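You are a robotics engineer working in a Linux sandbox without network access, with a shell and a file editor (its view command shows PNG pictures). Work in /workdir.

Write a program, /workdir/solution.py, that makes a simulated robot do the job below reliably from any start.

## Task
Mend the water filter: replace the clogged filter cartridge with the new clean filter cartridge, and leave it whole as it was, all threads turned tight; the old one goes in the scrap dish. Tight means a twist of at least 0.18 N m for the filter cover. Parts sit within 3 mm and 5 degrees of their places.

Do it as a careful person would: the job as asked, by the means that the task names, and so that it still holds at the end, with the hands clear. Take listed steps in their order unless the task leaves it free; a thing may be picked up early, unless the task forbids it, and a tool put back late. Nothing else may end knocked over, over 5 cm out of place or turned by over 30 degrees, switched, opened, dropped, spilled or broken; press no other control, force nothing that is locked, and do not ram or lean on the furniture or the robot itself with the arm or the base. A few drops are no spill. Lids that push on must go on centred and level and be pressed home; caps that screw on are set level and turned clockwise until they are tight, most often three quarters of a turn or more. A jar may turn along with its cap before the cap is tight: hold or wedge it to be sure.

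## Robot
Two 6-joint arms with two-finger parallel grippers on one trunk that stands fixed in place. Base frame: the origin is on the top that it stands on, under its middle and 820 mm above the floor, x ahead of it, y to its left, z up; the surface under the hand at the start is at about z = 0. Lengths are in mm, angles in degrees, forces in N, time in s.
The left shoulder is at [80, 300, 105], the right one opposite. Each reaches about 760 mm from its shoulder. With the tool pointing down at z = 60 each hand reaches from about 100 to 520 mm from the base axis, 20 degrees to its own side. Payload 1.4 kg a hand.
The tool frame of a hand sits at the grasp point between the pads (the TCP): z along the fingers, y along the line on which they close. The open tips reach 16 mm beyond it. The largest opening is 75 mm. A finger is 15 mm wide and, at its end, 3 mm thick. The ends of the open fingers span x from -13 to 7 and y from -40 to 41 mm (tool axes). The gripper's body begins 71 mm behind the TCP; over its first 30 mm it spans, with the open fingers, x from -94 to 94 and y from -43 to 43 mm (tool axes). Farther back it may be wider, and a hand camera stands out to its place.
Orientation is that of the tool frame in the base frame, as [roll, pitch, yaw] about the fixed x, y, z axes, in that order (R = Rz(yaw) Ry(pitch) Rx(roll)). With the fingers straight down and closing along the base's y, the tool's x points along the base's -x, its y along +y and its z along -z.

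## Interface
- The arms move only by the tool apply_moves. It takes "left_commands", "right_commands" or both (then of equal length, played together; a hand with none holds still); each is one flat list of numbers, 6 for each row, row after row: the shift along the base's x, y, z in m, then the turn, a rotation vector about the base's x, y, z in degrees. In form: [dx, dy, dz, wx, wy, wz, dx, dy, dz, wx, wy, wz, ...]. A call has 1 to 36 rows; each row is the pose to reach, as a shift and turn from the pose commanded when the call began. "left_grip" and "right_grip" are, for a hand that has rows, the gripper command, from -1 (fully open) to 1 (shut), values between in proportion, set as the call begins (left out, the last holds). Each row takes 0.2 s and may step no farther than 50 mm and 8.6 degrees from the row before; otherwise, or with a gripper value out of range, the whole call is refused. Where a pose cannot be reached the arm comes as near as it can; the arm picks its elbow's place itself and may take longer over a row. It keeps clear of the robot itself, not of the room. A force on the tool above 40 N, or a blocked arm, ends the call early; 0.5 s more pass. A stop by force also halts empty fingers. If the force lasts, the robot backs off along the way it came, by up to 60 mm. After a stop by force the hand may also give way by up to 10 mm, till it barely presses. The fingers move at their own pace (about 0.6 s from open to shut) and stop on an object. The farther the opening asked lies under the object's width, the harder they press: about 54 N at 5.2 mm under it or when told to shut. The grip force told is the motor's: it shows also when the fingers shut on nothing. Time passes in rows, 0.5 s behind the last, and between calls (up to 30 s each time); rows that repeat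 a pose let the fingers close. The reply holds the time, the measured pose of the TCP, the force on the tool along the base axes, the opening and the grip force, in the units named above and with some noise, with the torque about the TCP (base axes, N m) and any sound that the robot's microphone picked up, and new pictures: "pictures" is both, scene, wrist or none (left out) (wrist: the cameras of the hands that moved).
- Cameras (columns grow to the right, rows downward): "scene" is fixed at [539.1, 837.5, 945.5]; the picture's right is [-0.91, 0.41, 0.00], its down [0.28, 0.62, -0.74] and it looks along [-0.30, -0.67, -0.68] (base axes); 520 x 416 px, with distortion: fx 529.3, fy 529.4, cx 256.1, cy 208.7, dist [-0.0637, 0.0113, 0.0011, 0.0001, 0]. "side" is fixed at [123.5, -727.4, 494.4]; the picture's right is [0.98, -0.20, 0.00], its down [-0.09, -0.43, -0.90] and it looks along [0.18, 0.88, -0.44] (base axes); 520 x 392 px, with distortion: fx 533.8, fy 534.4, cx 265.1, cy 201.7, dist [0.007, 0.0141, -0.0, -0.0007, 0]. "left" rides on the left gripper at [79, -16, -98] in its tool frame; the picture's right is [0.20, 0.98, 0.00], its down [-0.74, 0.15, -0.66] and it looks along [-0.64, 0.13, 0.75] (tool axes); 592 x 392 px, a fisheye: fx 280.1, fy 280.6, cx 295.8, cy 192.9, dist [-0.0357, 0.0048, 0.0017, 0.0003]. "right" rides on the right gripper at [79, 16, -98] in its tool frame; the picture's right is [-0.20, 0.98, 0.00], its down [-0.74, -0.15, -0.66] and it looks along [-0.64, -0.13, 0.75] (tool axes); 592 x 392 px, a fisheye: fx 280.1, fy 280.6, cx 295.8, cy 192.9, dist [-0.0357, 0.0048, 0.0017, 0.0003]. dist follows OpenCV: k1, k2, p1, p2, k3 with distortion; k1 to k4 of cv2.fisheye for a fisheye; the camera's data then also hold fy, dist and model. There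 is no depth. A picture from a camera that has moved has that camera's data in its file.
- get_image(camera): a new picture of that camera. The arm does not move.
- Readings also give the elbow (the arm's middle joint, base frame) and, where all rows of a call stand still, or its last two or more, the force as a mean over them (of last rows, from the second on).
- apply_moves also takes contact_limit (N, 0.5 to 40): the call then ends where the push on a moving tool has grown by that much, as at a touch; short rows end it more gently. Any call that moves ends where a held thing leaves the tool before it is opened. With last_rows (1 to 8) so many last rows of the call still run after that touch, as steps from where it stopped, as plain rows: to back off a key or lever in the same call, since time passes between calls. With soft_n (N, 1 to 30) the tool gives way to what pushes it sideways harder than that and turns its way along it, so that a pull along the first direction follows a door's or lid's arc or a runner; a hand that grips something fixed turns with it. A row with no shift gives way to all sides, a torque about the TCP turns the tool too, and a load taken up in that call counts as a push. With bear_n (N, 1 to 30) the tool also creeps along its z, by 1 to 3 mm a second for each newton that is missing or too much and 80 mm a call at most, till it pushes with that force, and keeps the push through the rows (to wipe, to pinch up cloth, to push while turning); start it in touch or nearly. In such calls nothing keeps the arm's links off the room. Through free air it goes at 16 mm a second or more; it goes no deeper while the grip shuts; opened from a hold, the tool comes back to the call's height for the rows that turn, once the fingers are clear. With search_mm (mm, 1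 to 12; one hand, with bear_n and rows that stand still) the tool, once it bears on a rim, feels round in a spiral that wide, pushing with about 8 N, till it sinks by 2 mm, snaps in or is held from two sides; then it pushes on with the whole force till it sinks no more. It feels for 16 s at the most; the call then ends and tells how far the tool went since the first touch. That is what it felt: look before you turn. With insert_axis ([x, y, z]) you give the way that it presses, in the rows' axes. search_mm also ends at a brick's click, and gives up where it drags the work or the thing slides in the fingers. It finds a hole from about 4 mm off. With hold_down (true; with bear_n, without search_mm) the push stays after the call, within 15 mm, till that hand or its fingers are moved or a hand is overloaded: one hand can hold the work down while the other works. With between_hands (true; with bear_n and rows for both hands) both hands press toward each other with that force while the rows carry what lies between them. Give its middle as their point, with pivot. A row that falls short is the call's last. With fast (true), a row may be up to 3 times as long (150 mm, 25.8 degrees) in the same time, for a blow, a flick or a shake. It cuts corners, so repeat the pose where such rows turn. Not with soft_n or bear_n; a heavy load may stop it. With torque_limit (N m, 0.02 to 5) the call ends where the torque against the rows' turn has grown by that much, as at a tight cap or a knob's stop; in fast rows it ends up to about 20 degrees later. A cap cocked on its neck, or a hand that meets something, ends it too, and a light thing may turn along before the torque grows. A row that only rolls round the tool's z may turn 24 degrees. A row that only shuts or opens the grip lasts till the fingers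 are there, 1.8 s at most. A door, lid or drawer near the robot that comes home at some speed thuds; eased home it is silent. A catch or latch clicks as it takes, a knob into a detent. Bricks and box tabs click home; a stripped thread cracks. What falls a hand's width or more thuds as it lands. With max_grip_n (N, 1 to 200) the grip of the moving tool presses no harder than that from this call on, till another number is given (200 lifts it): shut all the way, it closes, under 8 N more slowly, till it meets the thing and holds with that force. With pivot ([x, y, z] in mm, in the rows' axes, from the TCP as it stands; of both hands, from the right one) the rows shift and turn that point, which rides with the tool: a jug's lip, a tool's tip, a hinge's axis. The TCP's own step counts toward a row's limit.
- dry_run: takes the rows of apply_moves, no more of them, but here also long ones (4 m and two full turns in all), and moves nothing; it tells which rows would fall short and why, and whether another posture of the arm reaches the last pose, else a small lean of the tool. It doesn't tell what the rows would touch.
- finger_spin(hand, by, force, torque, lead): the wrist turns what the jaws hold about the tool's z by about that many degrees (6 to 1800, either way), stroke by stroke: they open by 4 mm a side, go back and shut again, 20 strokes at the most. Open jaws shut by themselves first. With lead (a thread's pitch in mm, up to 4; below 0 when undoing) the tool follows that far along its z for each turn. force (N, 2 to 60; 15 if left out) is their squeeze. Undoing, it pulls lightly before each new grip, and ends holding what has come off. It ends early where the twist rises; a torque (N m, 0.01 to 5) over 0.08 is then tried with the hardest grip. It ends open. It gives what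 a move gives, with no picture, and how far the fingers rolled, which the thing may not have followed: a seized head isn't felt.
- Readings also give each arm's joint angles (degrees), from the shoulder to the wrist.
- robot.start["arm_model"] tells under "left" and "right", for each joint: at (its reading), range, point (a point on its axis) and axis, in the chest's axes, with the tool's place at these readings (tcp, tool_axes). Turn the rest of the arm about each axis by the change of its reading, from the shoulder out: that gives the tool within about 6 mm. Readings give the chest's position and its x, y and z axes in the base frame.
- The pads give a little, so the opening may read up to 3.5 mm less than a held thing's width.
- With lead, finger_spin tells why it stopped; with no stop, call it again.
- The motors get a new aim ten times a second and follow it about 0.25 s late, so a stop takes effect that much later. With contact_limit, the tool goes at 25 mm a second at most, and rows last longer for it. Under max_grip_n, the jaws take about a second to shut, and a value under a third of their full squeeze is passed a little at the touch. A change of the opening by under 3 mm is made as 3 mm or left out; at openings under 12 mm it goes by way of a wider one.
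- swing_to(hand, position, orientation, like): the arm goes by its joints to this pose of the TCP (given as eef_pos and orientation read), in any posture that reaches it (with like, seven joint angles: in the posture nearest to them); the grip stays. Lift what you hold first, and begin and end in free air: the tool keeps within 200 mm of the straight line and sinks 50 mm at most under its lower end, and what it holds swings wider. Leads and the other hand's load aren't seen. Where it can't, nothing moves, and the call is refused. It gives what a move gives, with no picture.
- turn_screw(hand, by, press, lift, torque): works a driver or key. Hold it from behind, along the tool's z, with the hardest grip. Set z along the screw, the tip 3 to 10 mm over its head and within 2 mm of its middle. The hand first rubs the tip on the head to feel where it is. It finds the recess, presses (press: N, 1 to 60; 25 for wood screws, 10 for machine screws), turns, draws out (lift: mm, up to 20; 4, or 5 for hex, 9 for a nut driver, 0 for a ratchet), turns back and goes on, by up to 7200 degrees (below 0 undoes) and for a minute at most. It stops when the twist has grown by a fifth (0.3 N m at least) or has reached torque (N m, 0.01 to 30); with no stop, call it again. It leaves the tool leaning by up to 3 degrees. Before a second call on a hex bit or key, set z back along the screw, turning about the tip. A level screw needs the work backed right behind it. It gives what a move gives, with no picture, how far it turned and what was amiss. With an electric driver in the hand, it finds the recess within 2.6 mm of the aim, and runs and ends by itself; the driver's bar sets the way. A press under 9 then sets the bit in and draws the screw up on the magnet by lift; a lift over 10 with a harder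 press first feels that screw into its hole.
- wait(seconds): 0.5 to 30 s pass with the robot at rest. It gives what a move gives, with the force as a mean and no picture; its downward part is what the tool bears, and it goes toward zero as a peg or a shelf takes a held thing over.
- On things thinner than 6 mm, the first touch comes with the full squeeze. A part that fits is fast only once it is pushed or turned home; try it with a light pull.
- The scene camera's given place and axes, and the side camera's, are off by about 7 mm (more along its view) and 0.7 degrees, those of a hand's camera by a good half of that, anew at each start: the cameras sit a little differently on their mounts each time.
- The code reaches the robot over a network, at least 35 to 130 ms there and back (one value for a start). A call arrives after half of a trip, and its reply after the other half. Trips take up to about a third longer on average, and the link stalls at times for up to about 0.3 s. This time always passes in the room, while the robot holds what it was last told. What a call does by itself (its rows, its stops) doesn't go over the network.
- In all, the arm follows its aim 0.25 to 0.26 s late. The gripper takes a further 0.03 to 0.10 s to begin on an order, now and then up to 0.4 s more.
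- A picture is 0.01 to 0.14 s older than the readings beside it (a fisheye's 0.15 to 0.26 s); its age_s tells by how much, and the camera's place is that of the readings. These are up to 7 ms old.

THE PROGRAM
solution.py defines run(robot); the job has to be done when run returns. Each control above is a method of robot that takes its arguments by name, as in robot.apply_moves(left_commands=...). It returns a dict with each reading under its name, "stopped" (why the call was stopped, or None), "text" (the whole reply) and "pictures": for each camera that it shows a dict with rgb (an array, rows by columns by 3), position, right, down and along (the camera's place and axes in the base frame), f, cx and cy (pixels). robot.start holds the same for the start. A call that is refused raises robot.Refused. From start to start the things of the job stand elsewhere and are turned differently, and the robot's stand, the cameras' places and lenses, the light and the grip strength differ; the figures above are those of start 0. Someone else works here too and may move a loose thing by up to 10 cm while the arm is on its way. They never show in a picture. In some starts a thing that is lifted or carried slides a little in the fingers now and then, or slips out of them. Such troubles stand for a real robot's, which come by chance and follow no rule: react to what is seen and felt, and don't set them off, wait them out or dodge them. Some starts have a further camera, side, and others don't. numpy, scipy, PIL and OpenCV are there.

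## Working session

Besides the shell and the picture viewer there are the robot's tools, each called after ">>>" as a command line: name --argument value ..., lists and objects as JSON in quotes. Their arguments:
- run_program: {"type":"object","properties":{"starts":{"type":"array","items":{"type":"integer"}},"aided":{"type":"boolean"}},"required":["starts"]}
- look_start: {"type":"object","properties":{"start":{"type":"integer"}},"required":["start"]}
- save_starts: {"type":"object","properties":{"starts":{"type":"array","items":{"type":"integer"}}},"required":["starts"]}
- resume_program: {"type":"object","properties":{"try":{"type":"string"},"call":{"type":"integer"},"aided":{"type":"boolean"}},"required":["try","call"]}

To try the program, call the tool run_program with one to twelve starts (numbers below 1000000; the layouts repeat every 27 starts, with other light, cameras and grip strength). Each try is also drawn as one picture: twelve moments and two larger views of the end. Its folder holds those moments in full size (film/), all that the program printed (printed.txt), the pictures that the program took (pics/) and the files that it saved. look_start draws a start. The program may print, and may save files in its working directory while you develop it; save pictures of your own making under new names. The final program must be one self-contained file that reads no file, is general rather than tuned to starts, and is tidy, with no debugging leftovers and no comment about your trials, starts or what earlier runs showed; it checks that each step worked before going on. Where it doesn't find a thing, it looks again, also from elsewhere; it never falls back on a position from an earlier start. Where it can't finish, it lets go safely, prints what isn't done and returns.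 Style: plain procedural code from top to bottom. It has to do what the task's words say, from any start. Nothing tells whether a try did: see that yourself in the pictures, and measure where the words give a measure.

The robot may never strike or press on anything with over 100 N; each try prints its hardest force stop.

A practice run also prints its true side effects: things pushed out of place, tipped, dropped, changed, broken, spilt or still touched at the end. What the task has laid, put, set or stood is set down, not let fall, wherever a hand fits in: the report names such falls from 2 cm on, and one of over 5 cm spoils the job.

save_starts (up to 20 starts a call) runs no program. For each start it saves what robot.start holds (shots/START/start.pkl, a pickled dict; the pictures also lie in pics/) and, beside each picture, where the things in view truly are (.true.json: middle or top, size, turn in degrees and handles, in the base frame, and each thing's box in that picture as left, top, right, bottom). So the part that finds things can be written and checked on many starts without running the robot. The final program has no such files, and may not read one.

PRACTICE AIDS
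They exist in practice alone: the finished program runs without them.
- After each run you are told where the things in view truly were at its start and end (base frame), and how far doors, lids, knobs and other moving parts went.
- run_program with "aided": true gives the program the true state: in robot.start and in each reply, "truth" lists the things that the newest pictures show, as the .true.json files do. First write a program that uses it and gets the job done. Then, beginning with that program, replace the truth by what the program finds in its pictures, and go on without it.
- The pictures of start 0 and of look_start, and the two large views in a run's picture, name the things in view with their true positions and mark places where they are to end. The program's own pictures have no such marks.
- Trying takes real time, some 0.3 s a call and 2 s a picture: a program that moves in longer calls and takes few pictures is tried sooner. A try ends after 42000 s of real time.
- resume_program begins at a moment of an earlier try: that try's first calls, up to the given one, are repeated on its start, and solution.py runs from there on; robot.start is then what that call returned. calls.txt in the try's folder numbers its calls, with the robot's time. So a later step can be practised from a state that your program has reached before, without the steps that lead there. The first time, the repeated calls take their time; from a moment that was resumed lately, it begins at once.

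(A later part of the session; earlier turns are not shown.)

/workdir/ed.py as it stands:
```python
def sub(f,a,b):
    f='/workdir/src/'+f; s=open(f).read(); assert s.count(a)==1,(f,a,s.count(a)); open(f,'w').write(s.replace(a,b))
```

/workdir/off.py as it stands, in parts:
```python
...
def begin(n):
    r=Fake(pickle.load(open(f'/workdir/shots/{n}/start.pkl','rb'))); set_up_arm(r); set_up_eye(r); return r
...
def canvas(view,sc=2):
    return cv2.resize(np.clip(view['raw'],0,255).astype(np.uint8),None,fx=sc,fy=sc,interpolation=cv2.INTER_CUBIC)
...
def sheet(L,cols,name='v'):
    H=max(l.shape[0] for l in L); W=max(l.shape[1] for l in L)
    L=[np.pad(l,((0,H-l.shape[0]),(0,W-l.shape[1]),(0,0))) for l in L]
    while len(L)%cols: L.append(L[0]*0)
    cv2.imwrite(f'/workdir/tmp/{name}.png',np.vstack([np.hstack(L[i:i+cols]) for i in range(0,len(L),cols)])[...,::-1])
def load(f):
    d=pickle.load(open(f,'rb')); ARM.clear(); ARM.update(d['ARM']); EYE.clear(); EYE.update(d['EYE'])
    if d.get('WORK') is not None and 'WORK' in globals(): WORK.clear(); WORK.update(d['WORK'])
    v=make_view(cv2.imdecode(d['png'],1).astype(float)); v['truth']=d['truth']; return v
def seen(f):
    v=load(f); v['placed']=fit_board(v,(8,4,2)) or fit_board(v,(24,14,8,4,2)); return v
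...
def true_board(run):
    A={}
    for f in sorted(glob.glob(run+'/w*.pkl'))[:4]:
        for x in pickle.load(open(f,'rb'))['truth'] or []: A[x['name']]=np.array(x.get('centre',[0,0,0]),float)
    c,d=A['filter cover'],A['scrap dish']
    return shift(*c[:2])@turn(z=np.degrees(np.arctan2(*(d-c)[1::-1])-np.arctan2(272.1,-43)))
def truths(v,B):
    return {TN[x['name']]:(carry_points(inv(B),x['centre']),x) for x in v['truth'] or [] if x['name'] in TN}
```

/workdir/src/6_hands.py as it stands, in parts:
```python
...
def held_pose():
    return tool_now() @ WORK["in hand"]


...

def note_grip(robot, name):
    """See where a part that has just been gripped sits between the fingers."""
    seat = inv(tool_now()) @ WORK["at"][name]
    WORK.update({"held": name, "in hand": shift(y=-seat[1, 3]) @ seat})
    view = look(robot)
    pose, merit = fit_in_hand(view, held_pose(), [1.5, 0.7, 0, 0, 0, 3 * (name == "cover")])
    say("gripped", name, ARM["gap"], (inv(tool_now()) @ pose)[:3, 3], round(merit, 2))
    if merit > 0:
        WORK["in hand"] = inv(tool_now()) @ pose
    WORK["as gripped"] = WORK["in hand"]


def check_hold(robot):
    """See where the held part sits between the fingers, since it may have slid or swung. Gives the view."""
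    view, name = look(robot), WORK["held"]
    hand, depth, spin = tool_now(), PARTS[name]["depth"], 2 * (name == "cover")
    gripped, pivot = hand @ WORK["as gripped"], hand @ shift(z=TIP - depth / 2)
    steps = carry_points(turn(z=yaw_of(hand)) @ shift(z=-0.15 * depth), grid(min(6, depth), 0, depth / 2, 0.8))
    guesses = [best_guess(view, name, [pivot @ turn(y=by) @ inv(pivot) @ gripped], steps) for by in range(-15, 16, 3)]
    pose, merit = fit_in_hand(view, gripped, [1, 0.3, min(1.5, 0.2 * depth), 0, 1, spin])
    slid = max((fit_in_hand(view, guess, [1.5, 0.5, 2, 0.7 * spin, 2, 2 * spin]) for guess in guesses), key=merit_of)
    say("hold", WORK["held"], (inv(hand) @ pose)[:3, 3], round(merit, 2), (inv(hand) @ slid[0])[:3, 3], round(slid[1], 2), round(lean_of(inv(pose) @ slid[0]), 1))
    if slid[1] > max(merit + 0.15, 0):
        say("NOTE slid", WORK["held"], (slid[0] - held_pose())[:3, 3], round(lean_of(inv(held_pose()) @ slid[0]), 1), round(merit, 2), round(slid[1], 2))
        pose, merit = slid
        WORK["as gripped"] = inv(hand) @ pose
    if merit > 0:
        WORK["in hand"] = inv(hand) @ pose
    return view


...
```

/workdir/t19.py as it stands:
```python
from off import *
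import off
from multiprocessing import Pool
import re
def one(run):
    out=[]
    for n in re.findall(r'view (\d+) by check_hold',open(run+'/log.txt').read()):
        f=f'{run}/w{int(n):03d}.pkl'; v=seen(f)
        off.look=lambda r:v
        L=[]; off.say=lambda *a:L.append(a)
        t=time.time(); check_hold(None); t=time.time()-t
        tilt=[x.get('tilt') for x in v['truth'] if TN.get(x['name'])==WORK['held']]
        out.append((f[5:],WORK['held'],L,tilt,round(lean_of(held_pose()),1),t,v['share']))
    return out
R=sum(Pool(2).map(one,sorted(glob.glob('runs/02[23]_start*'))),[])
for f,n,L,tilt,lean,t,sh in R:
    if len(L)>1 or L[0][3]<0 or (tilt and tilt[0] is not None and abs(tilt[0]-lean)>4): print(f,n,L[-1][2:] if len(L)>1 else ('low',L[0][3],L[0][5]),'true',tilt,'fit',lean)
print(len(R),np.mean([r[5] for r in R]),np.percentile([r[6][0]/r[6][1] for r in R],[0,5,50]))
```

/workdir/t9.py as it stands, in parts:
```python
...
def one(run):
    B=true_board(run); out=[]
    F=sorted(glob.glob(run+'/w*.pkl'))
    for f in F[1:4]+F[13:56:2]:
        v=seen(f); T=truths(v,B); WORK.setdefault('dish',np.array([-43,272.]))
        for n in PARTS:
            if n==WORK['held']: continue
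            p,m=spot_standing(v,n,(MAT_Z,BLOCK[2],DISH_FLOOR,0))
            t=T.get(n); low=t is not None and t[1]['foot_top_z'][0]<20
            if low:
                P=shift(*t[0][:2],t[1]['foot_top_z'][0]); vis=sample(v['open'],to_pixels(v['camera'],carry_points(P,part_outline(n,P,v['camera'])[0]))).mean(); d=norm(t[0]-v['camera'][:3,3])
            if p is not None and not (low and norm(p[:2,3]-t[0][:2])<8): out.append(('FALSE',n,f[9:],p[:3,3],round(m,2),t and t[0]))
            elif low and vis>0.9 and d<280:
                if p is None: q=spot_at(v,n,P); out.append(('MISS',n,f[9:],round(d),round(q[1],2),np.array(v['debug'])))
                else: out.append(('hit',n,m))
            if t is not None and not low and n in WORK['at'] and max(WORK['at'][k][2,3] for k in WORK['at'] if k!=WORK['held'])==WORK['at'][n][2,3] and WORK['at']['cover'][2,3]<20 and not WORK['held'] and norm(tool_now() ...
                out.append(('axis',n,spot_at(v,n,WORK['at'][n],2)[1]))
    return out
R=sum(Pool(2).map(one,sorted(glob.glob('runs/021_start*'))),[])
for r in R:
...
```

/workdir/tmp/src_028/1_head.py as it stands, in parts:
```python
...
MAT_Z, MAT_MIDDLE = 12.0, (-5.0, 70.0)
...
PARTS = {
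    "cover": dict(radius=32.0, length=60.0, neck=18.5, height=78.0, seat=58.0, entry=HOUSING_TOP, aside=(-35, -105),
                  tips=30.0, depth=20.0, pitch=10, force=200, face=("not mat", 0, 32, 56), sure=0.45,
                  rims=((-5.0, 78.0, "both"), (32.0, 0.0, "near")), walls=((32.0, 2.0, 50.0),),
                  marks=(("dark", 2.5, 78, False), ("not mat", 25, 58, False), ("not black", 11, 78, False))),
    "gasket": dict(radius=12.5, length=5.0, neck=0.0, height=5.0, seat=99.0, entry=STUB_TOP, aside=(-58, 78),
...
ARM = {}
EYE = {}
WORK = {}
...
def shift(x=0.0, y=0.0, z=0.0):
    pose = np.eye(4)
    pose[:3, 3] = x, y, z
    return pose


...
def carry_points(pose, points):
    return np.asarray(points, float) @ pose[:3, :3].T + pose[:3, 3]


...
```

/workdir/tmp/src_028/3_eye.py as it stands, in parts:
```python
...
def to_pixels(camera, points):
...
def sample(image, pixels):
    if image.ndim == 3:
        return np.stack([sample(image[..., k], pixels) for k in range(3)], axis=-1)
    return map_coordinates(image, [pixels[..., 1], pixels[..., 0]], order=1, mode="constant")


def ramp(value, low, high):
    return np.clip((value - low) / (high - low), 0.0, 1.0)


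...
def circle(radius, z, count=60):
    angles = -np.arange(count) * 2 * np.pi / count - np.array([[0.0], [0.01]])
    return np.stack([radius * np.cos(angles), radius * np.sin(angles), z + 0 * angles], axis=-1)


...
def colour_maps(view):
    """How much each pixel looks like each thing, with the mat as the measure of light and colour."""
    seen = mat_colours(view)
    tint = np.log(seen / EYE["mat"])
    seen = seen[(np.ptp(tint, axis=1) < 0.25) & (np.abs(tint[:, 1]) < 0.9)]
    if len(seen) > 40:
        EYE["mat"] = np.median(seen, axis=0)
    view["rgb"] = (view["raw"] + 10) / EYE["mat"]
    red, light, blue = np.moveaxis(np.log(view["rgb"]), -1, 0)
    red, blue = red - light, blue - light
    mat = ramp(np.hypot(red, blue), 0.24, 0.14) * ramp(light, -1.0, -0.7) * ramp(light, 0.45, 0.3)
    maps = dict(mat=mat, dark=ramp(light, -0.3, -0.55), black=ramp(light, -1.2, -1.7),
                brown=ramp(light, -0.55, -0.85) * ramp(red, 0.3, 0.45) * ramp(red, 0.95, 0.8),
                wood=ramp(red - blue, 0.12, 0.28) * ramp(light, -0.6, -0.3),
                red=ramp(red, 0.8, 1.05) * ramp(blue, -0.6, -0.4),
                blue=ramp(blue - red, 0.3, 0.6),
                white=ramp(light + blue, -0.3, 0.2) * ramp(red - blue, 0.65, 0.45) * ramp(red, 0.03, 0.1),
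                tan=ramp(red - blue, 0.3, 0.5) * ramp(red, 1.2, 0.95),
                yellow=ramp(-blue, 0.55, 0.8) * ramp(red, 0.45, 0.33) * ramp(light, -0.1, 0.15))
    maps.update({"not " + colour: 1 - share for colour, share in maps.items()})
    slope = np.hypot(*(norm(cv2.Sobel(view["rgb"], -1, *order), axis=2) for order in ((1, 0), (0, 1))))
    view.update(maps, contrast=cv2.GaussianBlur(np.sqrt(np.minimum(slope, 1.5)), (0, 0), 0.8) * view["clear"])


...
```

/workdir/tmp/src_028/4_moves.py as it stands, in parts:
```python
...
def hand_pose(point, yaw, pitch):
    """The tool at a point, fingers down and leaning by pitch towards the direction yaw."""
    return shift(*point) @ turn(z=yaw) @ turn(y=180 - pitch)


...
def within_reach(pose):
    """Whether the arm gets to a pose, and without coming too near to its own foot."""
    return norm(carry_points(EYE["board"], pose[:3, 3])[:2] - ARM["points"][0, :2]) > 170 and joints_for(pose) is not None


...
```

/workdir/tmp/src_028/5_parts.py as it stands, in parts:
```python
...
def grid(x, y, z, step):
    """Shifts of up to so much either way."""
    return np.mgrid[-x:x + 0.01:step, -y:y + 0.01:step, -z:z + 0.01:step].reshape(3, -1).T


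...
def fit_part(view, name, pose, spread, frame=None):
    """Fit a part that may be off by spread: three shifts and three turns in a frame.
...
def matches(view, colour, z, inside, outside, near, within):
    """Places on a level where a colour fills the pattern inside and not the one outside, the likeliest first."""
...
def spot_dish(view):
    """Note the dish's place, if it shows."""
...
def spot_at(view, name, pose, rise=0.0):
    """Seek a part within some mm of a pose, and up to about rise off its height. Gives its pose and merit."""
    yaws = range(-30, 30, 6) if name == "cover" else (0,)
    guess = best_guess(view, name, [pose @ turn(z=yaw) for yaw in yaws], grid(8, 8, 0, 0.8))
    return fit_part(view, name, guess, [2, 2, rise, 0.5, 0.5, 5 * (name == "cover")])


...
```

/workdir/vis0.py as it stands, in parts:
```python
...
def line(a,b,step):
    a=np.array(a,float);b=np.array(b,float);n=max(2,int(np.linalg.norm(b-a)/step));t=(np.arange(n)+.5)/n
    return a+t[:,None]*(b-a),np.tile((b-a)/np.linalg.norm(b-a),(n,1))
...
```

```bash
cd /workdir && for d in runs/029_start*; do echo "== $d"; grep -E "CHAOS|MOVED" $d/log.txt | grep -A1 CHAOS | grep -v "^--"| cut -c1-100; grep "\] view" $d/log.txt | tail -7 | head -1 | cut -c1-250; done; cat v.py; F=""; for d in runs/029_start*; do F="$F $(ls $d/w*.pkl | tail -7 | head -1)"; done; echo $F; python3 - $F <<'EOF'
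from off import *
L=[]
for f in sys.argv[1:]:
    im=canvas(load(f),1); cv2.putText(im,f[9:],(2,14),0,0.5,(255,0,255),1); L.append(im[:310])
sheet(L,2)
EOF
```

```text
== runs/029_start32
[238 c118] CHAOS drop cover [-16.01 -56.04 119.68]
[245 c124] view 17 by find_part tool [-17.1 -56.  223. ] gap 75.0 clean:[373, -121, 50]t0 cover:[307, -19, 89]t9 housing:[312, -18, 38]t0 scrap dish:[242, 248, 22]t0
== runs/029_start33
[287 c159] CHAOS drop gasket [-44.36  62.93 118.7 ]
[293 c165] MOVED gasket astray [-29.39  32.36  22.7 ]
[384 c232] CHAOS drop strainer [-32.99  97.56 118.48]
[388 c236] view 35 by find_part tool [-34.4  94.9 137.4] gap 55.8 clean:[351, -168, 50]t0 mesh strainer:[282, -2, 23]t19 gasket:[249, 19, 15]t180 cover:[275, -164, 51]t0 clogged:[303, -59, 68]t0 housing:[303, -60, 38]t0 scrap dish:[264, 213, 22]t0
== runs/029_start34
[318 c187] CHAOS drop strainer [-43.95 120.82 119.39]
[322 c191] MOVED strainer mat [-39.36 121.25  12.  ]
[347 c213] CHAOS drop old cartridge [-10.33  21.68  96.72]
[350 c217] view 34 by find_part tool [-13.3  20.  155.9] gap 56.0 clean:[330, -217, 50]t0 mesh strainer:[263, 19, 17]t0 gasket:[242, -25, 15]t0 cover:[253, -208, 51]t0 clogged:[427, -111, 21]t90 housing:[291, -105, 38]t0
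== runs/029_start35
[366 c227] CHAOS drop old cartridge [-35.11 217.43 100.93]
[370 c231] view 35 by find_part tool [-37.6 211.8 161.4] gap 55.9 clean:[364, -148, 50]t0 mesh strainer:[244, 71, 17]t0 cover:[287, -151, 51]t0 clogged:[240, 71, 42]t90 scrap dish:[239, 223, 22]t0 housing:[305, -45, 38]t0
== runs/029_start36
[424 c268] CHAOS drop new cartridge [ 12.26 -26.3  106.67]
[428 c272] MOVED new cartridge astray [ 23.94 -67.63  12.  ]
[510 c341] CHAOS drop strainer [ -2.94  64.37 119.04]
[516 c347] MOVED strainer mat [-2.67 95.15 12.  ]
[599 c416] CHAOS drop gasket [-20.76  26.12 119.95]
[605 c422] view 67 by find_part tool [-22.6  24.  156.8] gap 38.9 clean:[290, -82, 68]t0 mesh strainer:[290, -82, 95]t0 gasket:[254, -19, 15]t0 cover:[252, -183, 51]t0 clogged:[279, 191, 54]t0 housing:[291, -82, 38]t0 scrap dish:[280, 194, 22]t0
== runs/029_start37
[493 c320] CHAOS drop strainer [-27.96  73.99 119.9 ]
[502 c329] MOVED strainer mat [-38.67 108.95  12.  ]
[583 c396] CHAOS drop gasket [-22.81  26.42 118.49]
[589 c402] MOVED gasket mat [-48.99  58.68  12.  ]
[676 c467] CHAOS drop cover [ -5.   -16.26 117.94]
[679 c471] view 79 by find_part tool [ -6.2 -17.4 164.5] gap 74.9 clean:[316, -56, 68]t0 mesh strainer:[316, -57, 95]t0 gasket:[316, -57, 102]t0 cover:[143, -26, 32]t90 clogged:[283, 214, 54]t0 housing:[315, -56, 38]t0 scrap dish:[283, 218, 22]t0
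== runs/029_start38
[527 c353] CHAOS drop gasket [ -3.33   0.03 119.06]
[532 c359] view 59 by find_part tool [ -6.3  -1.3 157.8] gap 38.9 clean:[302, -99, 68]t0 mesh strainer:[301, -99, 95]t0 gasket:[266, -48, 22]t141 cover:[264, -199, 51]t0 clogged:[288, 172, 54]t0 housing:[303, -98, 38]t0 scrap dish:[291, 177, 22]t0
== runs/029_start39
[649 c426] CHAOS drop cover [ -9.49 -32.83 119.2 ]
[652 c430] view 69 by find_part tool [-10.  -34.4 165.3] gap 75.0 clean:[239, -52, 68]t0 mesh strainer:[238, -52, 95]t0 gasket:[238, -52, 102]t0 cover:[216, -128, 51]t0 clogged:[209, 216, 54]t0 housing:[240, -52, 38]t0
import sys,pickle,numpy as np,cv2
from PIL import Image
# usage: v.py scale cols files...
sc=float(sys.argv[1]); cols=int(sys.argv[2]); L=[]
for f in sys.argv[3:]:
    box=None
    if ':' in f: f,b=f.split(':'); box=[int(x) for x in b.split(',')]
    d=pickle.load(open(f,'rb')) if f.endswith('pkl') else None
    im=(d['pic']['rgb'] if 'pic' in d else cv2.imdecode(d['png'],1)) if d else np.array(Image.open(f).convert('RGB'))
    if box: im=im[box[1]:box[3],box[0]:box[2]]
    L.append(cv2.resize(im,None,fx=sc,fy=sc,interpolation=cv2.INTER_CUBIC if sc>1 else cv2.INTER_AREA))
H=max(l.shape[0] for l in L); W=max(l.shape[1] for l in L)
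L=[np.pad(l,((0,H-l.shape[0]),(0,W-l.shape[1]),(0,0))) for l in L]
while len(L)%cols: L.append(L[0]*0)
Image.fromarray(np.vstack([np.hstack(L[i:i+cols]) for i in range(0,len(L),cols)])).save('tmp/v.png')
runs/029_start32/w017.pkl runs/029_start33/w035.pkl runs/029_start34/w034.pkl runs/029_start35/w035.pkl runs/029_start36/w067.pkl runs/029_start37/w079.pkl runs/029_start38/w059.pkl runs/029_start39/w069.pkl
```

View /workdir/tmp/v.png

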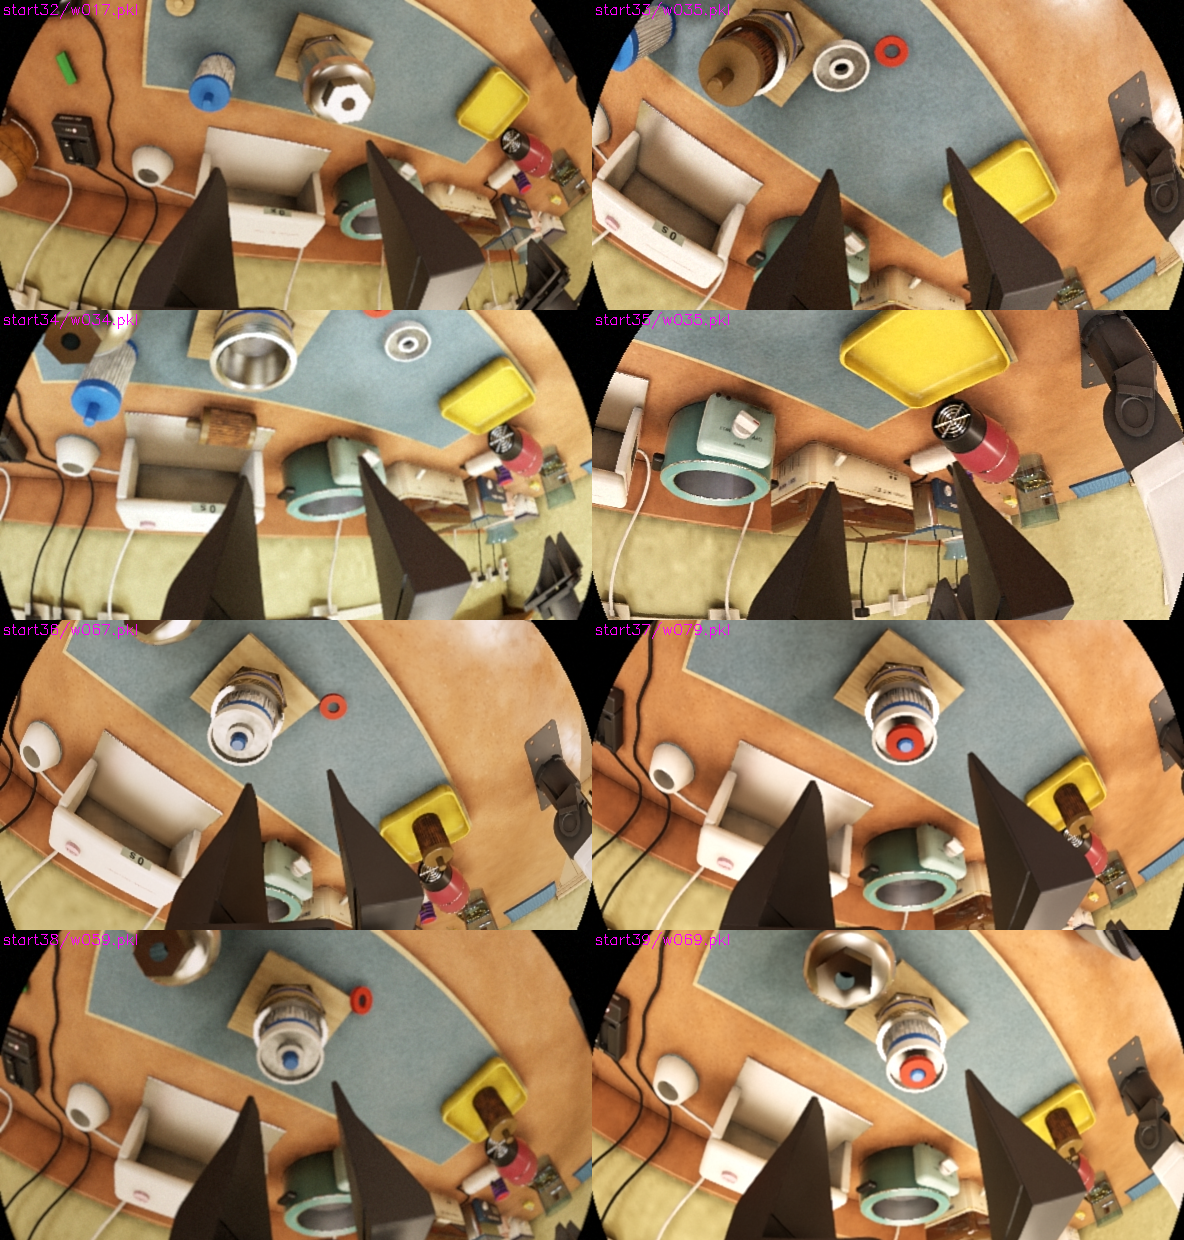

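```bash
cd /workdir && cat > t22.py <<'EOF'
from off import *
for r,n in ((36,'gasket'),(39,'cover')):
    run=f'runs/029_start{r}'; B=true_board(run)
    for f in sorted(glob.glob(run+'/w*.pkl'))[-7:]:
        v=seen(f); T=truths(v,B)
        if n not in T: continue
        t=T[n][0]; p,m=spot_at(v,n,shift(*t[:2],12)); 
        colour, inner, outer, height = PARTS[n]["face"]
        half = int(PARTS[n]["radius"] / 2) + 6
        radius = 2 * np.hypot(*np.mgrid[-half:half + 1, -half:half + 1])
        inside, outside = (radius >= inner) & (radius <= outer), np.abs(radius - PARTS[n]["radius"] - 6.5) < 3.5
        M=matches(v,colour,12+height,inside,outside,MAT_MIDDLE,360)
        mk=PARTS[n]['marks'][0]; c=np.log(sample(v['rgb'],to_pixels(v['camera'],carry_points(p,circle(mk[1],mk[2],16)[0])))+1e-6)
        print(f[-8:],t[:2],round(m,2),np.array(v['debug']),np.array([norm(np.array(x)-t[:2]) for x in M]).round(),np.median(c-c[:,1:2]*[1,0,1],axis=0),EYE['mat'])
EOF
python3 t22.py; cat > t23.py <<'EOF'
from off import *
begin(0)
print(ARM['range'].T)
for r in (190,250,300,350,400,450,500):
    row=[]
    for h in range(0,181,30):   # direction of the fingers' lean, relative to outward
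        best=-99
        for lean in range(-30,61,5):
            for yaw,p in ((h,lean),(h-180,-lean)):
                P=hand_pose((60+r,-300,45),yaw,p)
                if within_reach(P) and within_reach(shift(z=30)@P): best=max(best,lean)
        row.append(best)
    print(r,row)
EOF
python3 t23.py
```

```text
w067.pkl [-44.1   58.25] -0.46 [0.96 0.41] [134.   2.] [ 0.9  -0.51 -0.34] [153.64 162.65 156.36]
w068.pkl [-44.1   58.25] -0.86 [0.94 0.33] [167.] [ 0.88 -0.5  -0.35] [149.73 158.17 152.22]
w069.pkl [-44.1   58.25] -1.47 [0.96 0.21] [232.] [ 0.85 -0.48 -0.33] [157.26 164.8  158.54]
w070.pkl [-44.1   58.25] -2.33 [0.16 0.03] [219.] [  0.   -13.82   0.  ] [155.53 164.63 157.69]
w071.pkl [-44.1   58.25] -0.55 [0.  0.4] [308.] [  0.   -13.82   0.  ] [139.7  147.24 138.93]
w072.pkl [-44.1   58.25] -2.12 [0.21 0.08] [253.] [ 0.04 -0.19 -0.  ] [165.29 174.03 167.89]
w073.pkl [-44.1   58.25] -1.36 [0.98 0.23] [89.] [ 0.86 -0.46 -0.32] [146.95 154.41 146.68]
w069.pkl [-20.33 -78.05] -0.06 [0.39 0.79] [ 42.  60.  90. 101. 242.] [ 0.07 -0.7  -0.09] [182.98 191.49 180.48]
w070.pkl [-20.33 -78.05] 0.21 [0.66 0.68] [ 42.  61.  91.  94. 242.] [-0.07 -0.56 -0.01] [173.32 181.49 171.44]
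w071.pkl [-20.33 -78.05] -1.26 [0.56 0.25] [ 56. 243.  85.  89. 411.] [ 0.15 -0.19 -0.16] [186.67 195.28 184.15]
w072.pkl [-20.33 -78.05] -0.5 [0.  0.4] [282. 140. 121. 151. 109.] [  0.   -13.82   0.  ] [160.41 168.81 158.29]
w073.pkl [-20.33 -78.05] -0.5 [0.  0.4] [297. 198. 299. 257. 239.] [  0.   -13.82   0.  ] [170.14 178.22 165.56]
w074.pkl [-20.33 -78.05] -0.5 [0.  0.4] [268. 117. 129. 108. 138.] [  0.   -13.82   0.  ] [180.64 189.19 178.91]
w075.pkl [-20.33 -78.05] 0.3 [0.75 0.69] [251.  84.  58.  78.  75.] [ 0.22 -0.73 -0.31] [174.51 181.45 169.35]
[[-148.  -88.   35.  -88.    2. -118.]
 [ 173.  118.  175.   88.  178.  118.]]
190 [60, 60, 60, 60, 45, 30, 30]
250 [60, 60, 60, 60, 35, 25, 20]
300 [60, 60, 60, 60, 30, 15, 15]
350 [60, 60, 60, 55, 20, 10, 10]
400 [60, 60, 60, 50, 10, 5, 0]
450 [60, 60, 60, 30, 0, -5, -5]
500 [60, 60, 60, -99, -5, -20, -20]
```

```bash
cd /workdir && cat > t24.py <<'EOF'
from off import *
from multiprocessing import Pool
import re
def one(run):
    out=[]; log=open(run+'/log.txt').read()
    for k,by in re.findall(r'view (\d+) by (\w+)',log):
        if by not in('note_grip','check_hold'): continue
        v=seen(f'{run}/w{int(k):03d}.pkl')
        for n in ('gasket','old cartridge','new cartridge','strainer'):
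            if n==WORK['held']: P=held_pose()
            elif n in WORK['at'] and WORK['at'][n][2,3]<20: P=WORK['at'][n]
            else: continue
            P,m=fit_part(v,n,P,[1,1,.5,0,0,0])
            if v['debug'][0]<0.55: continue
            eye=carry_points(inv(P),v['camera'][:3,3])
            for i,(colour,radius,z,on_wall) in enumerate(PARTS[n]['marks']):
                points = circle(radius, z, 16)[0]
                normals = points * [1, 1, 0] / radius if on_wall else [0, 0, 1]
                points = carry_points(P, points[(normals * (eye - points)).sum(axis=1) > 0.25 * norm(eye - points, axis=1)])
                px=to_pixels(v['camera'],points); px=px[sample(v['clear'],px)>.9]
                if len(px)<3: continue
                c=np.log(sample(v['rgb'],px)); out.append((run[5:],n,colour+str(i),*np.median(c-c[:,1:2]*[1,0,1],axis=0),sample(v[colour],px).mean()))
        px=to_pixels(v['camera'],[(-140,y,0) for y in range(0,300,20)]); px=px[sample(v['open'],px)>.9]
        if len(px)>4: c=np.log(sample(v['rgb'],px)); out.append((run[5:],'table','',*np.median(c-c[:,1:2]*[1,0,1],axis=0),0))
        if 'dish' in WORK:
            px=to_pixels(v['camera'],circle(40,20,16)[0]+[*WORK['dish'],0]); px=px[sample(v['open'],px)>.9]
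            if len(px)>8: c=np.log(sample(v['rgb'],px)); out.append((run[5:],'dish','',*np.median(c-c[:,1:2]*[1,0,1],axis=0),sample(v['yellow'],px).mean()))
    return out
R=sum(Pool(2).map(one,sorted(glob.glob('runs/02[1239]_start*'))),[]); pickle.dump(R,open('tmp/cols.pkl','wb'))
im=np.full((700,1400,3),255,np.uint8)
for k,key in enumerate(sorted({r[1:3] for r in R})):
    a=np.array([r[3:] for r in R if r[1:3]==key]); print(key,len(a),*[np.percentile(a[:,i],[0,3,50,97,100]) for i in range(3)],np.percentile(a[:,3],[0,3,10]))
    col=cv2.cvtColor(np.uint8([[[k*15,255,200 if k%2 else 120]]]),cv2.COLOR_HSV2BGR)[0,0].tolist(); cv2.putText(im,' '.join(key),(5,15+15*k),0,.5,col,1)
    for r,l,b,_ in a: cv2.circle(im,(int(300+r*200),int(350-b*250)),2,col,-1); cv2.circle(im,(int(1000+r*200),int(200-l*200)),2,col,-1)
for x in np.arange(-1,2.1,.5):
    for o in (300,1000): cv2.line(im,(int(o+x*200),0),(int(o+x*200),700),(0,0,0) if x==0 else (220,220,220),1)
for y in np.arange(-2,1.1,.5): cv2.line(im,(0,int(350-y*250)),(700,int(350-y*250)),(0,0,0) if y==0 else (220,220,220),1); cv2.line(im,(760,int(200-y*200)),(1400,int(200-y*200)),(0,0,0) if y==0 else (220,220,220),1)
cv2.imwrite('tmp/v.png',im)
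EOF
time python3 t24.py
```

```text
('dish', '') 620 [0.01 0.11 0.2  0.26 0.31] [-0.22  0.11  0.23  0.42  0.52] [-1.15 -1.11 -1.   -0.79 -0.  ] [0.  0.6 0.7]
('gasket', 'red0') 476 [0.68 0.74 1.04 1.35 1.38] [-2.02 -1.91 -0.55 -0.4  -0.36] [-0.4  -0.38 -0.35 -0.26 -0.19] [0.   0.   0.12]
('new cartridge', 'blue0') 310 [-0.63 -0.59 -0.54 -0.28 -0.07] [-1.22 -1.16 -0.17  0.05  0.2 ] [0.21 0.3  0.42 0.54 0.55] [0.04 0.72 0.82]
('new cartridge', 'blue1') 313 [-0.6  -0.57 -0.42 -0.26 -0.01] [-1.2  -1.02 -0.67 -0.45 -0.38] [0.02 0.36 0.45 0.51 0.54] [0.49 0.74 0.81]
('new cartridge', 'not blue2') 313 [0.04 0.13 0.18 0.24 0.31] [-1.03 -0.39 -0.04  0.25  0.3 ] [-0.24 -0.19 -0.12 -0.08 -0.05] [1. 1. 1.]
('old cartridge', 'brown2') 409 [0.54 0.58 0.62 0.66 0.69] [-1.49 -1.29 -1.09 -0.9  -0.82] [-0.76 -0.65 -0.56 -0.44 -0.38] [0.74 0.82 0.89]
('old cartridge', 'tan0') 398 [0.24 0.27 0.37 0.41 0.44] [-1.11 -0.9  -0.26 -0.17 -0.03] [-0.67 -0.65 -0.62 -0.34 -0.3 ] [0.93 1.   1.  ]
('old cartridge', 'tan1') 408 [0.42 0.44 0.48 0.54 0.6 ] [-1.24 -1.07 -0.74 -0.63 -0.58] [-0.75 -0.72 -0.65 -0.54 -0.48] [0.95 1.   1.  ]
('strainer', 'not red1') 342 [0.11 0.12 0.17 0.22 0.25] [-1.47 -0.81 -0.24  0.1   0.31] [-0.23 -0.19 -0.11 -0.04 -0.02] [1. 1. 1.]
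('strainer', 'white0') 342 [0.04 0.05 0.12 0.18 0.2 ] [-0.14  0.03  0.26  0.46  0.55] [-0.14 -0.13 -0.04  0.01  0.03] [0.17 0.36 0.46]
('table', '') 617 [0.12 0.22 0.35 0.41 0.44] [0.01 0.06 0.11 0.25 0.4 ] [-0.44 -0.42 -0.38 -0.29 -0.27] [0. 0. 0.]
real	0m47.062s
user	1m24.003s
sys	0m3.890s
```

View /workdir/tmp/v.png

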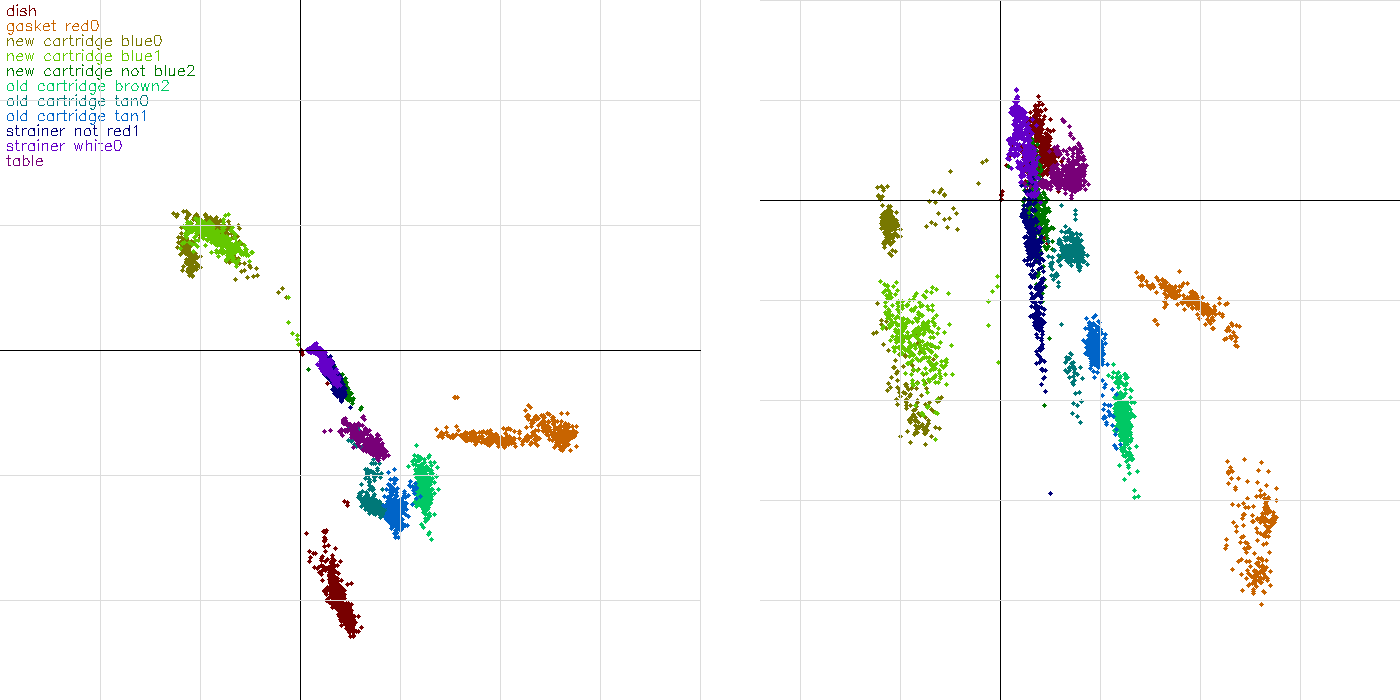

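```bash
cd /workdir && python3 - <<'EOF'
from ed import sub
sub('3_eye.py','red=ramp(red, 0.8, 1.05) * ramp(blue, -0.6, -0.4)','red=ramp(red + blue + 0.15 * light, 0.1, 0.28) * ramp(red, 0.4, 0.55)')
sub('3_eye.py','ramp(blue - red, 0.3, 0.6)','ramp(blue - red, 0.15, 0.4)')
sub('3_eye.py','ramp(light + blue, -0.3, 0.2) * ramp(red - blue, 0.65, 0.45) * ramp(red, 0.03, 0.1)','ramp(light + blue, -0.4, 0.1) * ramp(red - blue, 0.65, 0.45) * ramp(red + light / 5, 0.04, 0.11)')
sub('3_eye.py','ramp(-blue, 0.55, 0.8)','ramp(-blue, 0.52, 0.72)')
EOF
python3 t24.py | sed 's/\[.*\] \[/ [/'; python3 t19.py 2>&1 | sed 's/np.float64//g; s/array//g' | grep -v "start16/w06\|start5/w03\|start17/w07"; sed -i 's/021_start\*/02[39]_start*/; s/    B=true_board(run); out=\[\]/    out=[]\n    if "start23" in run: return out\n    B=true_board(run)/' t9.py; python3 t9.py | cut -c1-150
```

```text
('dish', '') 620  [0.   0.61 0.72]
('gasket', 'red0') 475  [0.99 1.   1.  ]
('new cartridge', 'blue0') 313  [0.48 0.84 0.93]
('new cartridge', 'blue1') 316  [0.5  0.72 0.9 ]
('new cartridge', 'not blue2') 316  [0.99 1.   1.  ]
('old cartridge', 'brown2') 409  [0.74 0.82 0.89]
('old cartridge', 'tan0') 398  [0.93 1.   1.  ]
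('old cartridge', 'tan1') 408  [0.95 1.   1.  ]
('strainer', 'not red1') 342  [1. 1. 1.]
('strainer', 'white0') 342  [0.48 0.56 0.67]
('table', '') 617  [0. 0. 0.]
022_start2/w054.pkl strainer (([ 0.06,  0.16, -3.48]), (2.1), (-0.93), (0.3)) true [3] fit 2.9
022_start7/w018.pkl cover (([1.69, 1.06, 1.85]), (0.2), (-0.08), (0.33)) true [1] fit 0.4
023_start10/w061.pkl gasket (([-1.03, -0.8 ,  2.29]), (3.6), (0.07), (0.32)) true [1] fit 2.8
023_start11/w062.pkl gasket (([-1.31, -0.83,  2.98]), (4.1), (0.04), (0.32)) true [0] fit 3.4
023_start15/w065.pkl gasket (([-1.02, -0.58,  2.31]), (5.4), (0.0), (0.3)) true [0] fit 4.6
023_start16/w070.pkl gasket (([-1.34, -0.72,  3.29]), (5.2), (0.19), (0.34)) true [1] fit 5.1
023_start17/w066.pkl gasket (([0.95, 0.66, 0.21]), (9.0), (0.15), (0.32)) true [0] fit 8.1
023_start21/w067.pkl gasket (([-0.53, -0.24,  1.68]), (6.6), (0.17), (0.4)) true [0] fit 5.2
023_start5/w062.pkl gasket (([0.09, 0.18, 1.24]), (8.9), (0.21), (0.4)) true [0] fit 8.3
023_start8/w062.pkl gasket (([-0.32, -0.17,  1.86]), (4.5), (-0.04), (0.25)) true [0] fit 3.7
491 0.15956365843654408 [0.46 0.55 0.64]
FALSE gasket start10/w019.pkl [ 49.94 162.39  12.  ] 0.14 [  1.     0.04 102.  ]
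FALSE old cartridge start10/w043.pkl [-40.27 285.4   16.  ] 0.06 [-41.02 271.56  54.  ]
FALSE old cartridge start10/w049.pkl [-42.14 257.99  16.  ] 0.14 [-41.02 271.56  54.  ]
FALSE old cartridge start10/w051.pkl [-41.81 259.18  16.  ] 0.05 [-41.02 271.56  54.  ]
FALSE gasket start13/w019.pkl [149.44 127.2   -0.  ] 0.02 [ -0.01  -1.   102.  ]
FALSE old cartridge start13/w043.pkl [-41.77 284.99  16.  ] 0.12 [-42.96 269.67  54.  ]
FALSE old cartridge start13/w049.pkl [-42.07 283.43  16.  ] 0.06 [-42.96 269.67  54.  ]
FALSE old cartridge start13/w051.pkl [-43.92 259.04  16.  ] 0.02 [-42.96 269.67  54.  ]
MISS new cartridge start14/w013.pkl 247 -0.66 [0.17 0.37]
FALSE old cartridge start14/w043.pkl [-39.37 258.05  16.  ] 0.08 [-38.99 271.78  54.  ]
FALSE old cartridge start14/w055.pkl [-34.19 283.71  12.  ] 0.24 [-38.99 271.78  54.  ]
FALSE strainer start15/w013.pkl [ 316.6  -252.81   -0.  ] 0.03 None
FALSE gasket start15/w019.pkl [105.38 100.9   -0.  ] 0.01 [  1.    -0.05 102.  ]
FALSE old cartridge start15/w047.pkl [-42.96 285.67  16.  ] 0.04 [-45.23 269.68  54.  ]
FALSE old cartridge start15/w055.pkl [-43.3  284.98  16.  ] 0.09 [-45.23 269.68  54.  ]
FALSE old cartridge start16/w045.pkl [-41.42 282.32  16.  ] 0.06 [-42.54 267.96  54.  ]
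FALSE old cartridge start16/w047.pkl [-41.01 284.55  16.  ] 0.12 [-42.54 267.96  54.  ]
FALSE old cartridge start16/w053.pkl [-41.34 281.98  16.  ] 0.06 [-42.54 267.96  54.  ]
FALSE old cartridge start16/w055.pkl [-41.05 285.96  16.  ] 0.04 [-42.54 267.96  54.  ]
MISS new cartridge start17/w013.pkl 250 -0.65 [0.23 0.37]
FALSE gasket start17/w019.pkl [116.07  88.41   0.  ] 0.01 [ -1.    -0.07 102.  ]
FALSE old cartridge start17/w047.pkl [-42.82 280.82  16.  ] 0.08 [-44.61 266.65  54.  ]
FALSE old cartridge start21/w049.pkl [-41.54 287.54  16.  ] 0.06 [-43.89 270.77  54.  ]
FALSE old cartridge start21/w051.pkl [-42.1  284.19  16.  ] 0.08 [-43.89 270.77  54.  ]
FALSE old cartridge start5/w045.pkl [-47.35 289.33  16.  ] 0.06 [-48.9  272.29  54.  ]
FALSE old cartridge start5/w053.pkl [-47.7  286.49  16.  ] 0.04 [-48.9  272.29  54.  ]
FALSE old cartridge start8/w001.pkl [246.65 431.3    0.  ] 0.0 None
FALSE gasket start8/w019.pkl [139.23  98.12  -0.  ] 0.04 [  0.   0. 102.]
FALSE old cartridge start8/w043.pkl [-44.69 257.89  16.  ] 0.09 [-44.3  266.53  54.  ]
FALSE old cartridge start8/w045.pkl [-43.18 280.95  16.  ] 0.04 [-44.3  266.53  54.  ]
FALSE old cartridge start8/w047.pkl [-45.01 258.08  16.  ] 0.11 [-44.3  266.53  54.  ]
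FALSE old cartridge start8/w051.pkl [-44.94 257.1   16.  ] 0.16 [-44.3  266.53  54.  ]
FALSE old cartridge start8/w053.pkl [-44.92 256.68  16.  ] 0.12 [-44.3  266.53  54.  ]
FALSE old cartridge start8/w055.pkl [-44.76 257.02  16.  ] 0.18 [-44.3  266.53  54.  ]
FALSE gasket start9/w019.pkl [ 45.42 154.56  12.  ] 0.15 [  0.  -0. 102.]
FALSE old cartridge start9/w041.pkl [-43.1  256.39  16.  ] 0.08 [-43.88 270.73  54.  ]
MISS new cartridge start32/w013.pkl 255 -0.22 [0.23 0.46]
FALSE gasket start33/w019.pkl [96.44 87.34 12.  ] 0.01 [  0.01  -1.   102.  ]
FALSE gasket start33/w023.pkl [-29.43  32.31  22.7 ] 0.24 [-29.46  31.58  26.  ]
FALSE gasket start33/w025.pkl [-29.4   32.37  22.7 ] 0.39 [-29.46  31.58  26.  ]
MISS cover start33/w027.pkl 262 -2.5 [0.84 0.  ]
MISS strainer start33/w035.pkl 216 0.01 [0.68 0.86]
FALSE gasket start34/w019.pkl [110.28  91.49   0.  ] 0.01 [  0.1  -1.  102. ]
FALSE gasket start36/w017.pkl [65.79 55.91 12.  ] 0.01 [  0.  -0. 102.]
MISS new cartridge start36/w033.pkl 182 -0.0 [0.45 0.51]
FALSE old cartridge start36/w047.pkl [-43.67 259.64  16.  ] 0.01 [-43.76 269.74  54.  ]
FALSE old cartridge start36/w049.pkl [-41.81 285.42  16.  ] 0.03 [-43.76 269.74  54.  ]
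FALSE gasket start37/w019.pkl [ 49.15 162.38  12.  ] 0.1 [  0.   0. 102.]
FALSE old cartridge start37/w045.pkl [-41.38 283.65  16.  ] 0.1 [-42.9  268.48  54.  ]
FALSE old cartridge start37/w047.pkl [-42.28 285.11  16.  ] 0.03 [-42.9  268.48  54.  ]
MISS new cartridge start38/w033.pkl 176 -0.0 [0.45 0.5 ]
hit cover 21 [0.03 0.06 0.12]
hit gasket 172 [0.28 0.41 0.45]
hit strainer 83 [0.05 0.19 0.24]
hit old cartridge 7 [0.13 0.23 0.38]
hit new cartridge 159 [0.   0.23 0.38]
axis gasket 2 [0.32 0.33 0.36]
axis strainer 10 [0.26 0.27 0.31]
axis old cartridge 3 [0.17 0.18 0.22]
axis new cartridge 6 [0.3  0.31 0.39]
```

```bash
cd /workdir && cat > t25.py <<'EOF'
from off import *
from multiprocessing import Pool
import re
def one(run):
    out=[]; log=open(run+'/log.txt').read()
    for k,by in re.findall(r'view (\d+) by (\w+)',log)[1:]:
        if by not in('survey','check_hold','look_from'): continue
        v=seen(f'{run}/w{int(k):03d}.pkl'); WORK.pop('dish',None); spot_dish(v)
        if 'dish' in WORK:
            px=to_pixels(v['camera'],grid(50,50,0,10)+[*WORK['dish'],30]); 
            out.append((run[5:],k,WORK['held'],WORK['dish']-(-43,272),sample(v['open'],px).mean().round(2),sample(v['yellow']*v['open'],px).mean().round(2),round(norm(v['camera'][:2,3]-WORK['dish']))))
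    return out
R=sum(Pool(2).map(one,sorted(glob.glob('runs/02[39]_start*'))),[])
print(len(R),np.percentile([norm(r[3]) for r in R],[50,90,97,100]))
for r in sorted(R,key=lambda r:-norm(r[3]))[:22]: print(*r)
EOF
time python3 t25.py
```

```text
604 [ 2.    4.    4.47 88.09]
023_start14 49 strainer [ 56. -68.] 0.12 0.0 178
023_start17 53 strainer [ 56. -68.] 0.13 0.02 183
023_start5 49 strainer [ 62. -54.] 0.07 0.02 209
023_start5 50 strainer [ 62. -54.] 0.06 0.02 211
023_start15 51 strainer [ 68. -40.] 0.02 0.0 217
029_start33 29 gasket [-18. -50.] 1.0 0.89 261
023_start11 3 None [  6. -16.] 0.95 0.82 334
023_start9 41 new cartridge [12. -2.] 1.0 0.46 417
029_start39 70 None [-12.   0.] 1.0 0.46 373
023_start10 70 cover [-10.  -2.] 1.0 0.49 329
023_start14 3 None [-10.   2.] 1.0 0.57 341
023_start14 33 old cartridge [6. 2.] 1.0 0.46 330
023_start14 34 old cartridge [6. 2.] 1.0 0.47 331
023_start9 24 gasket [-2. -6.] 0.19 0.15 277
023_start13 17 cover [ 0. -6.] 0.28 0.26 381
023_start15 69 cover [ 0. -6.] 0.83 0.42 401
023_start5 66 cover [ 0. -6.] 0.85 0.45 398
029_start33 17 cover [ 0. -6.] 0.33 0.32 378
023_start10 16 cover [-4.  2.] 1.0 0.93 336
023_start9 43 new cartridge [-4. -2.] 1.0 0.52 336
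023_start9 45 new cartridge [-4. -2.] 1.0 0.52 331
023_start9 53 strainer [-4. -2.] 1.0 0.51 339
real	0m39.866s
user	1m12.498s
sys	0m3.417s
```

```bash
cd /workdir && python3 - <<'EOF'
from off import *
L=[]
for f in ('029_start33/w029','023_start11/w003','023_start9/w041'):
    v=seen(f'runs/{f}.pkl'); red, light, blue = np.moveaxis(np.log(v["rgb"]), -1, 0); red,blue=red-light,blue-light
    L+=[canvas(v,1)[:310],(np.dstack([v['yellow'],ramp(-blue-red,.4,.6),0*red])*255).astype(np.uint8)[:310]]
sheet(L,2)
EOF
```

```text
(no output)
```

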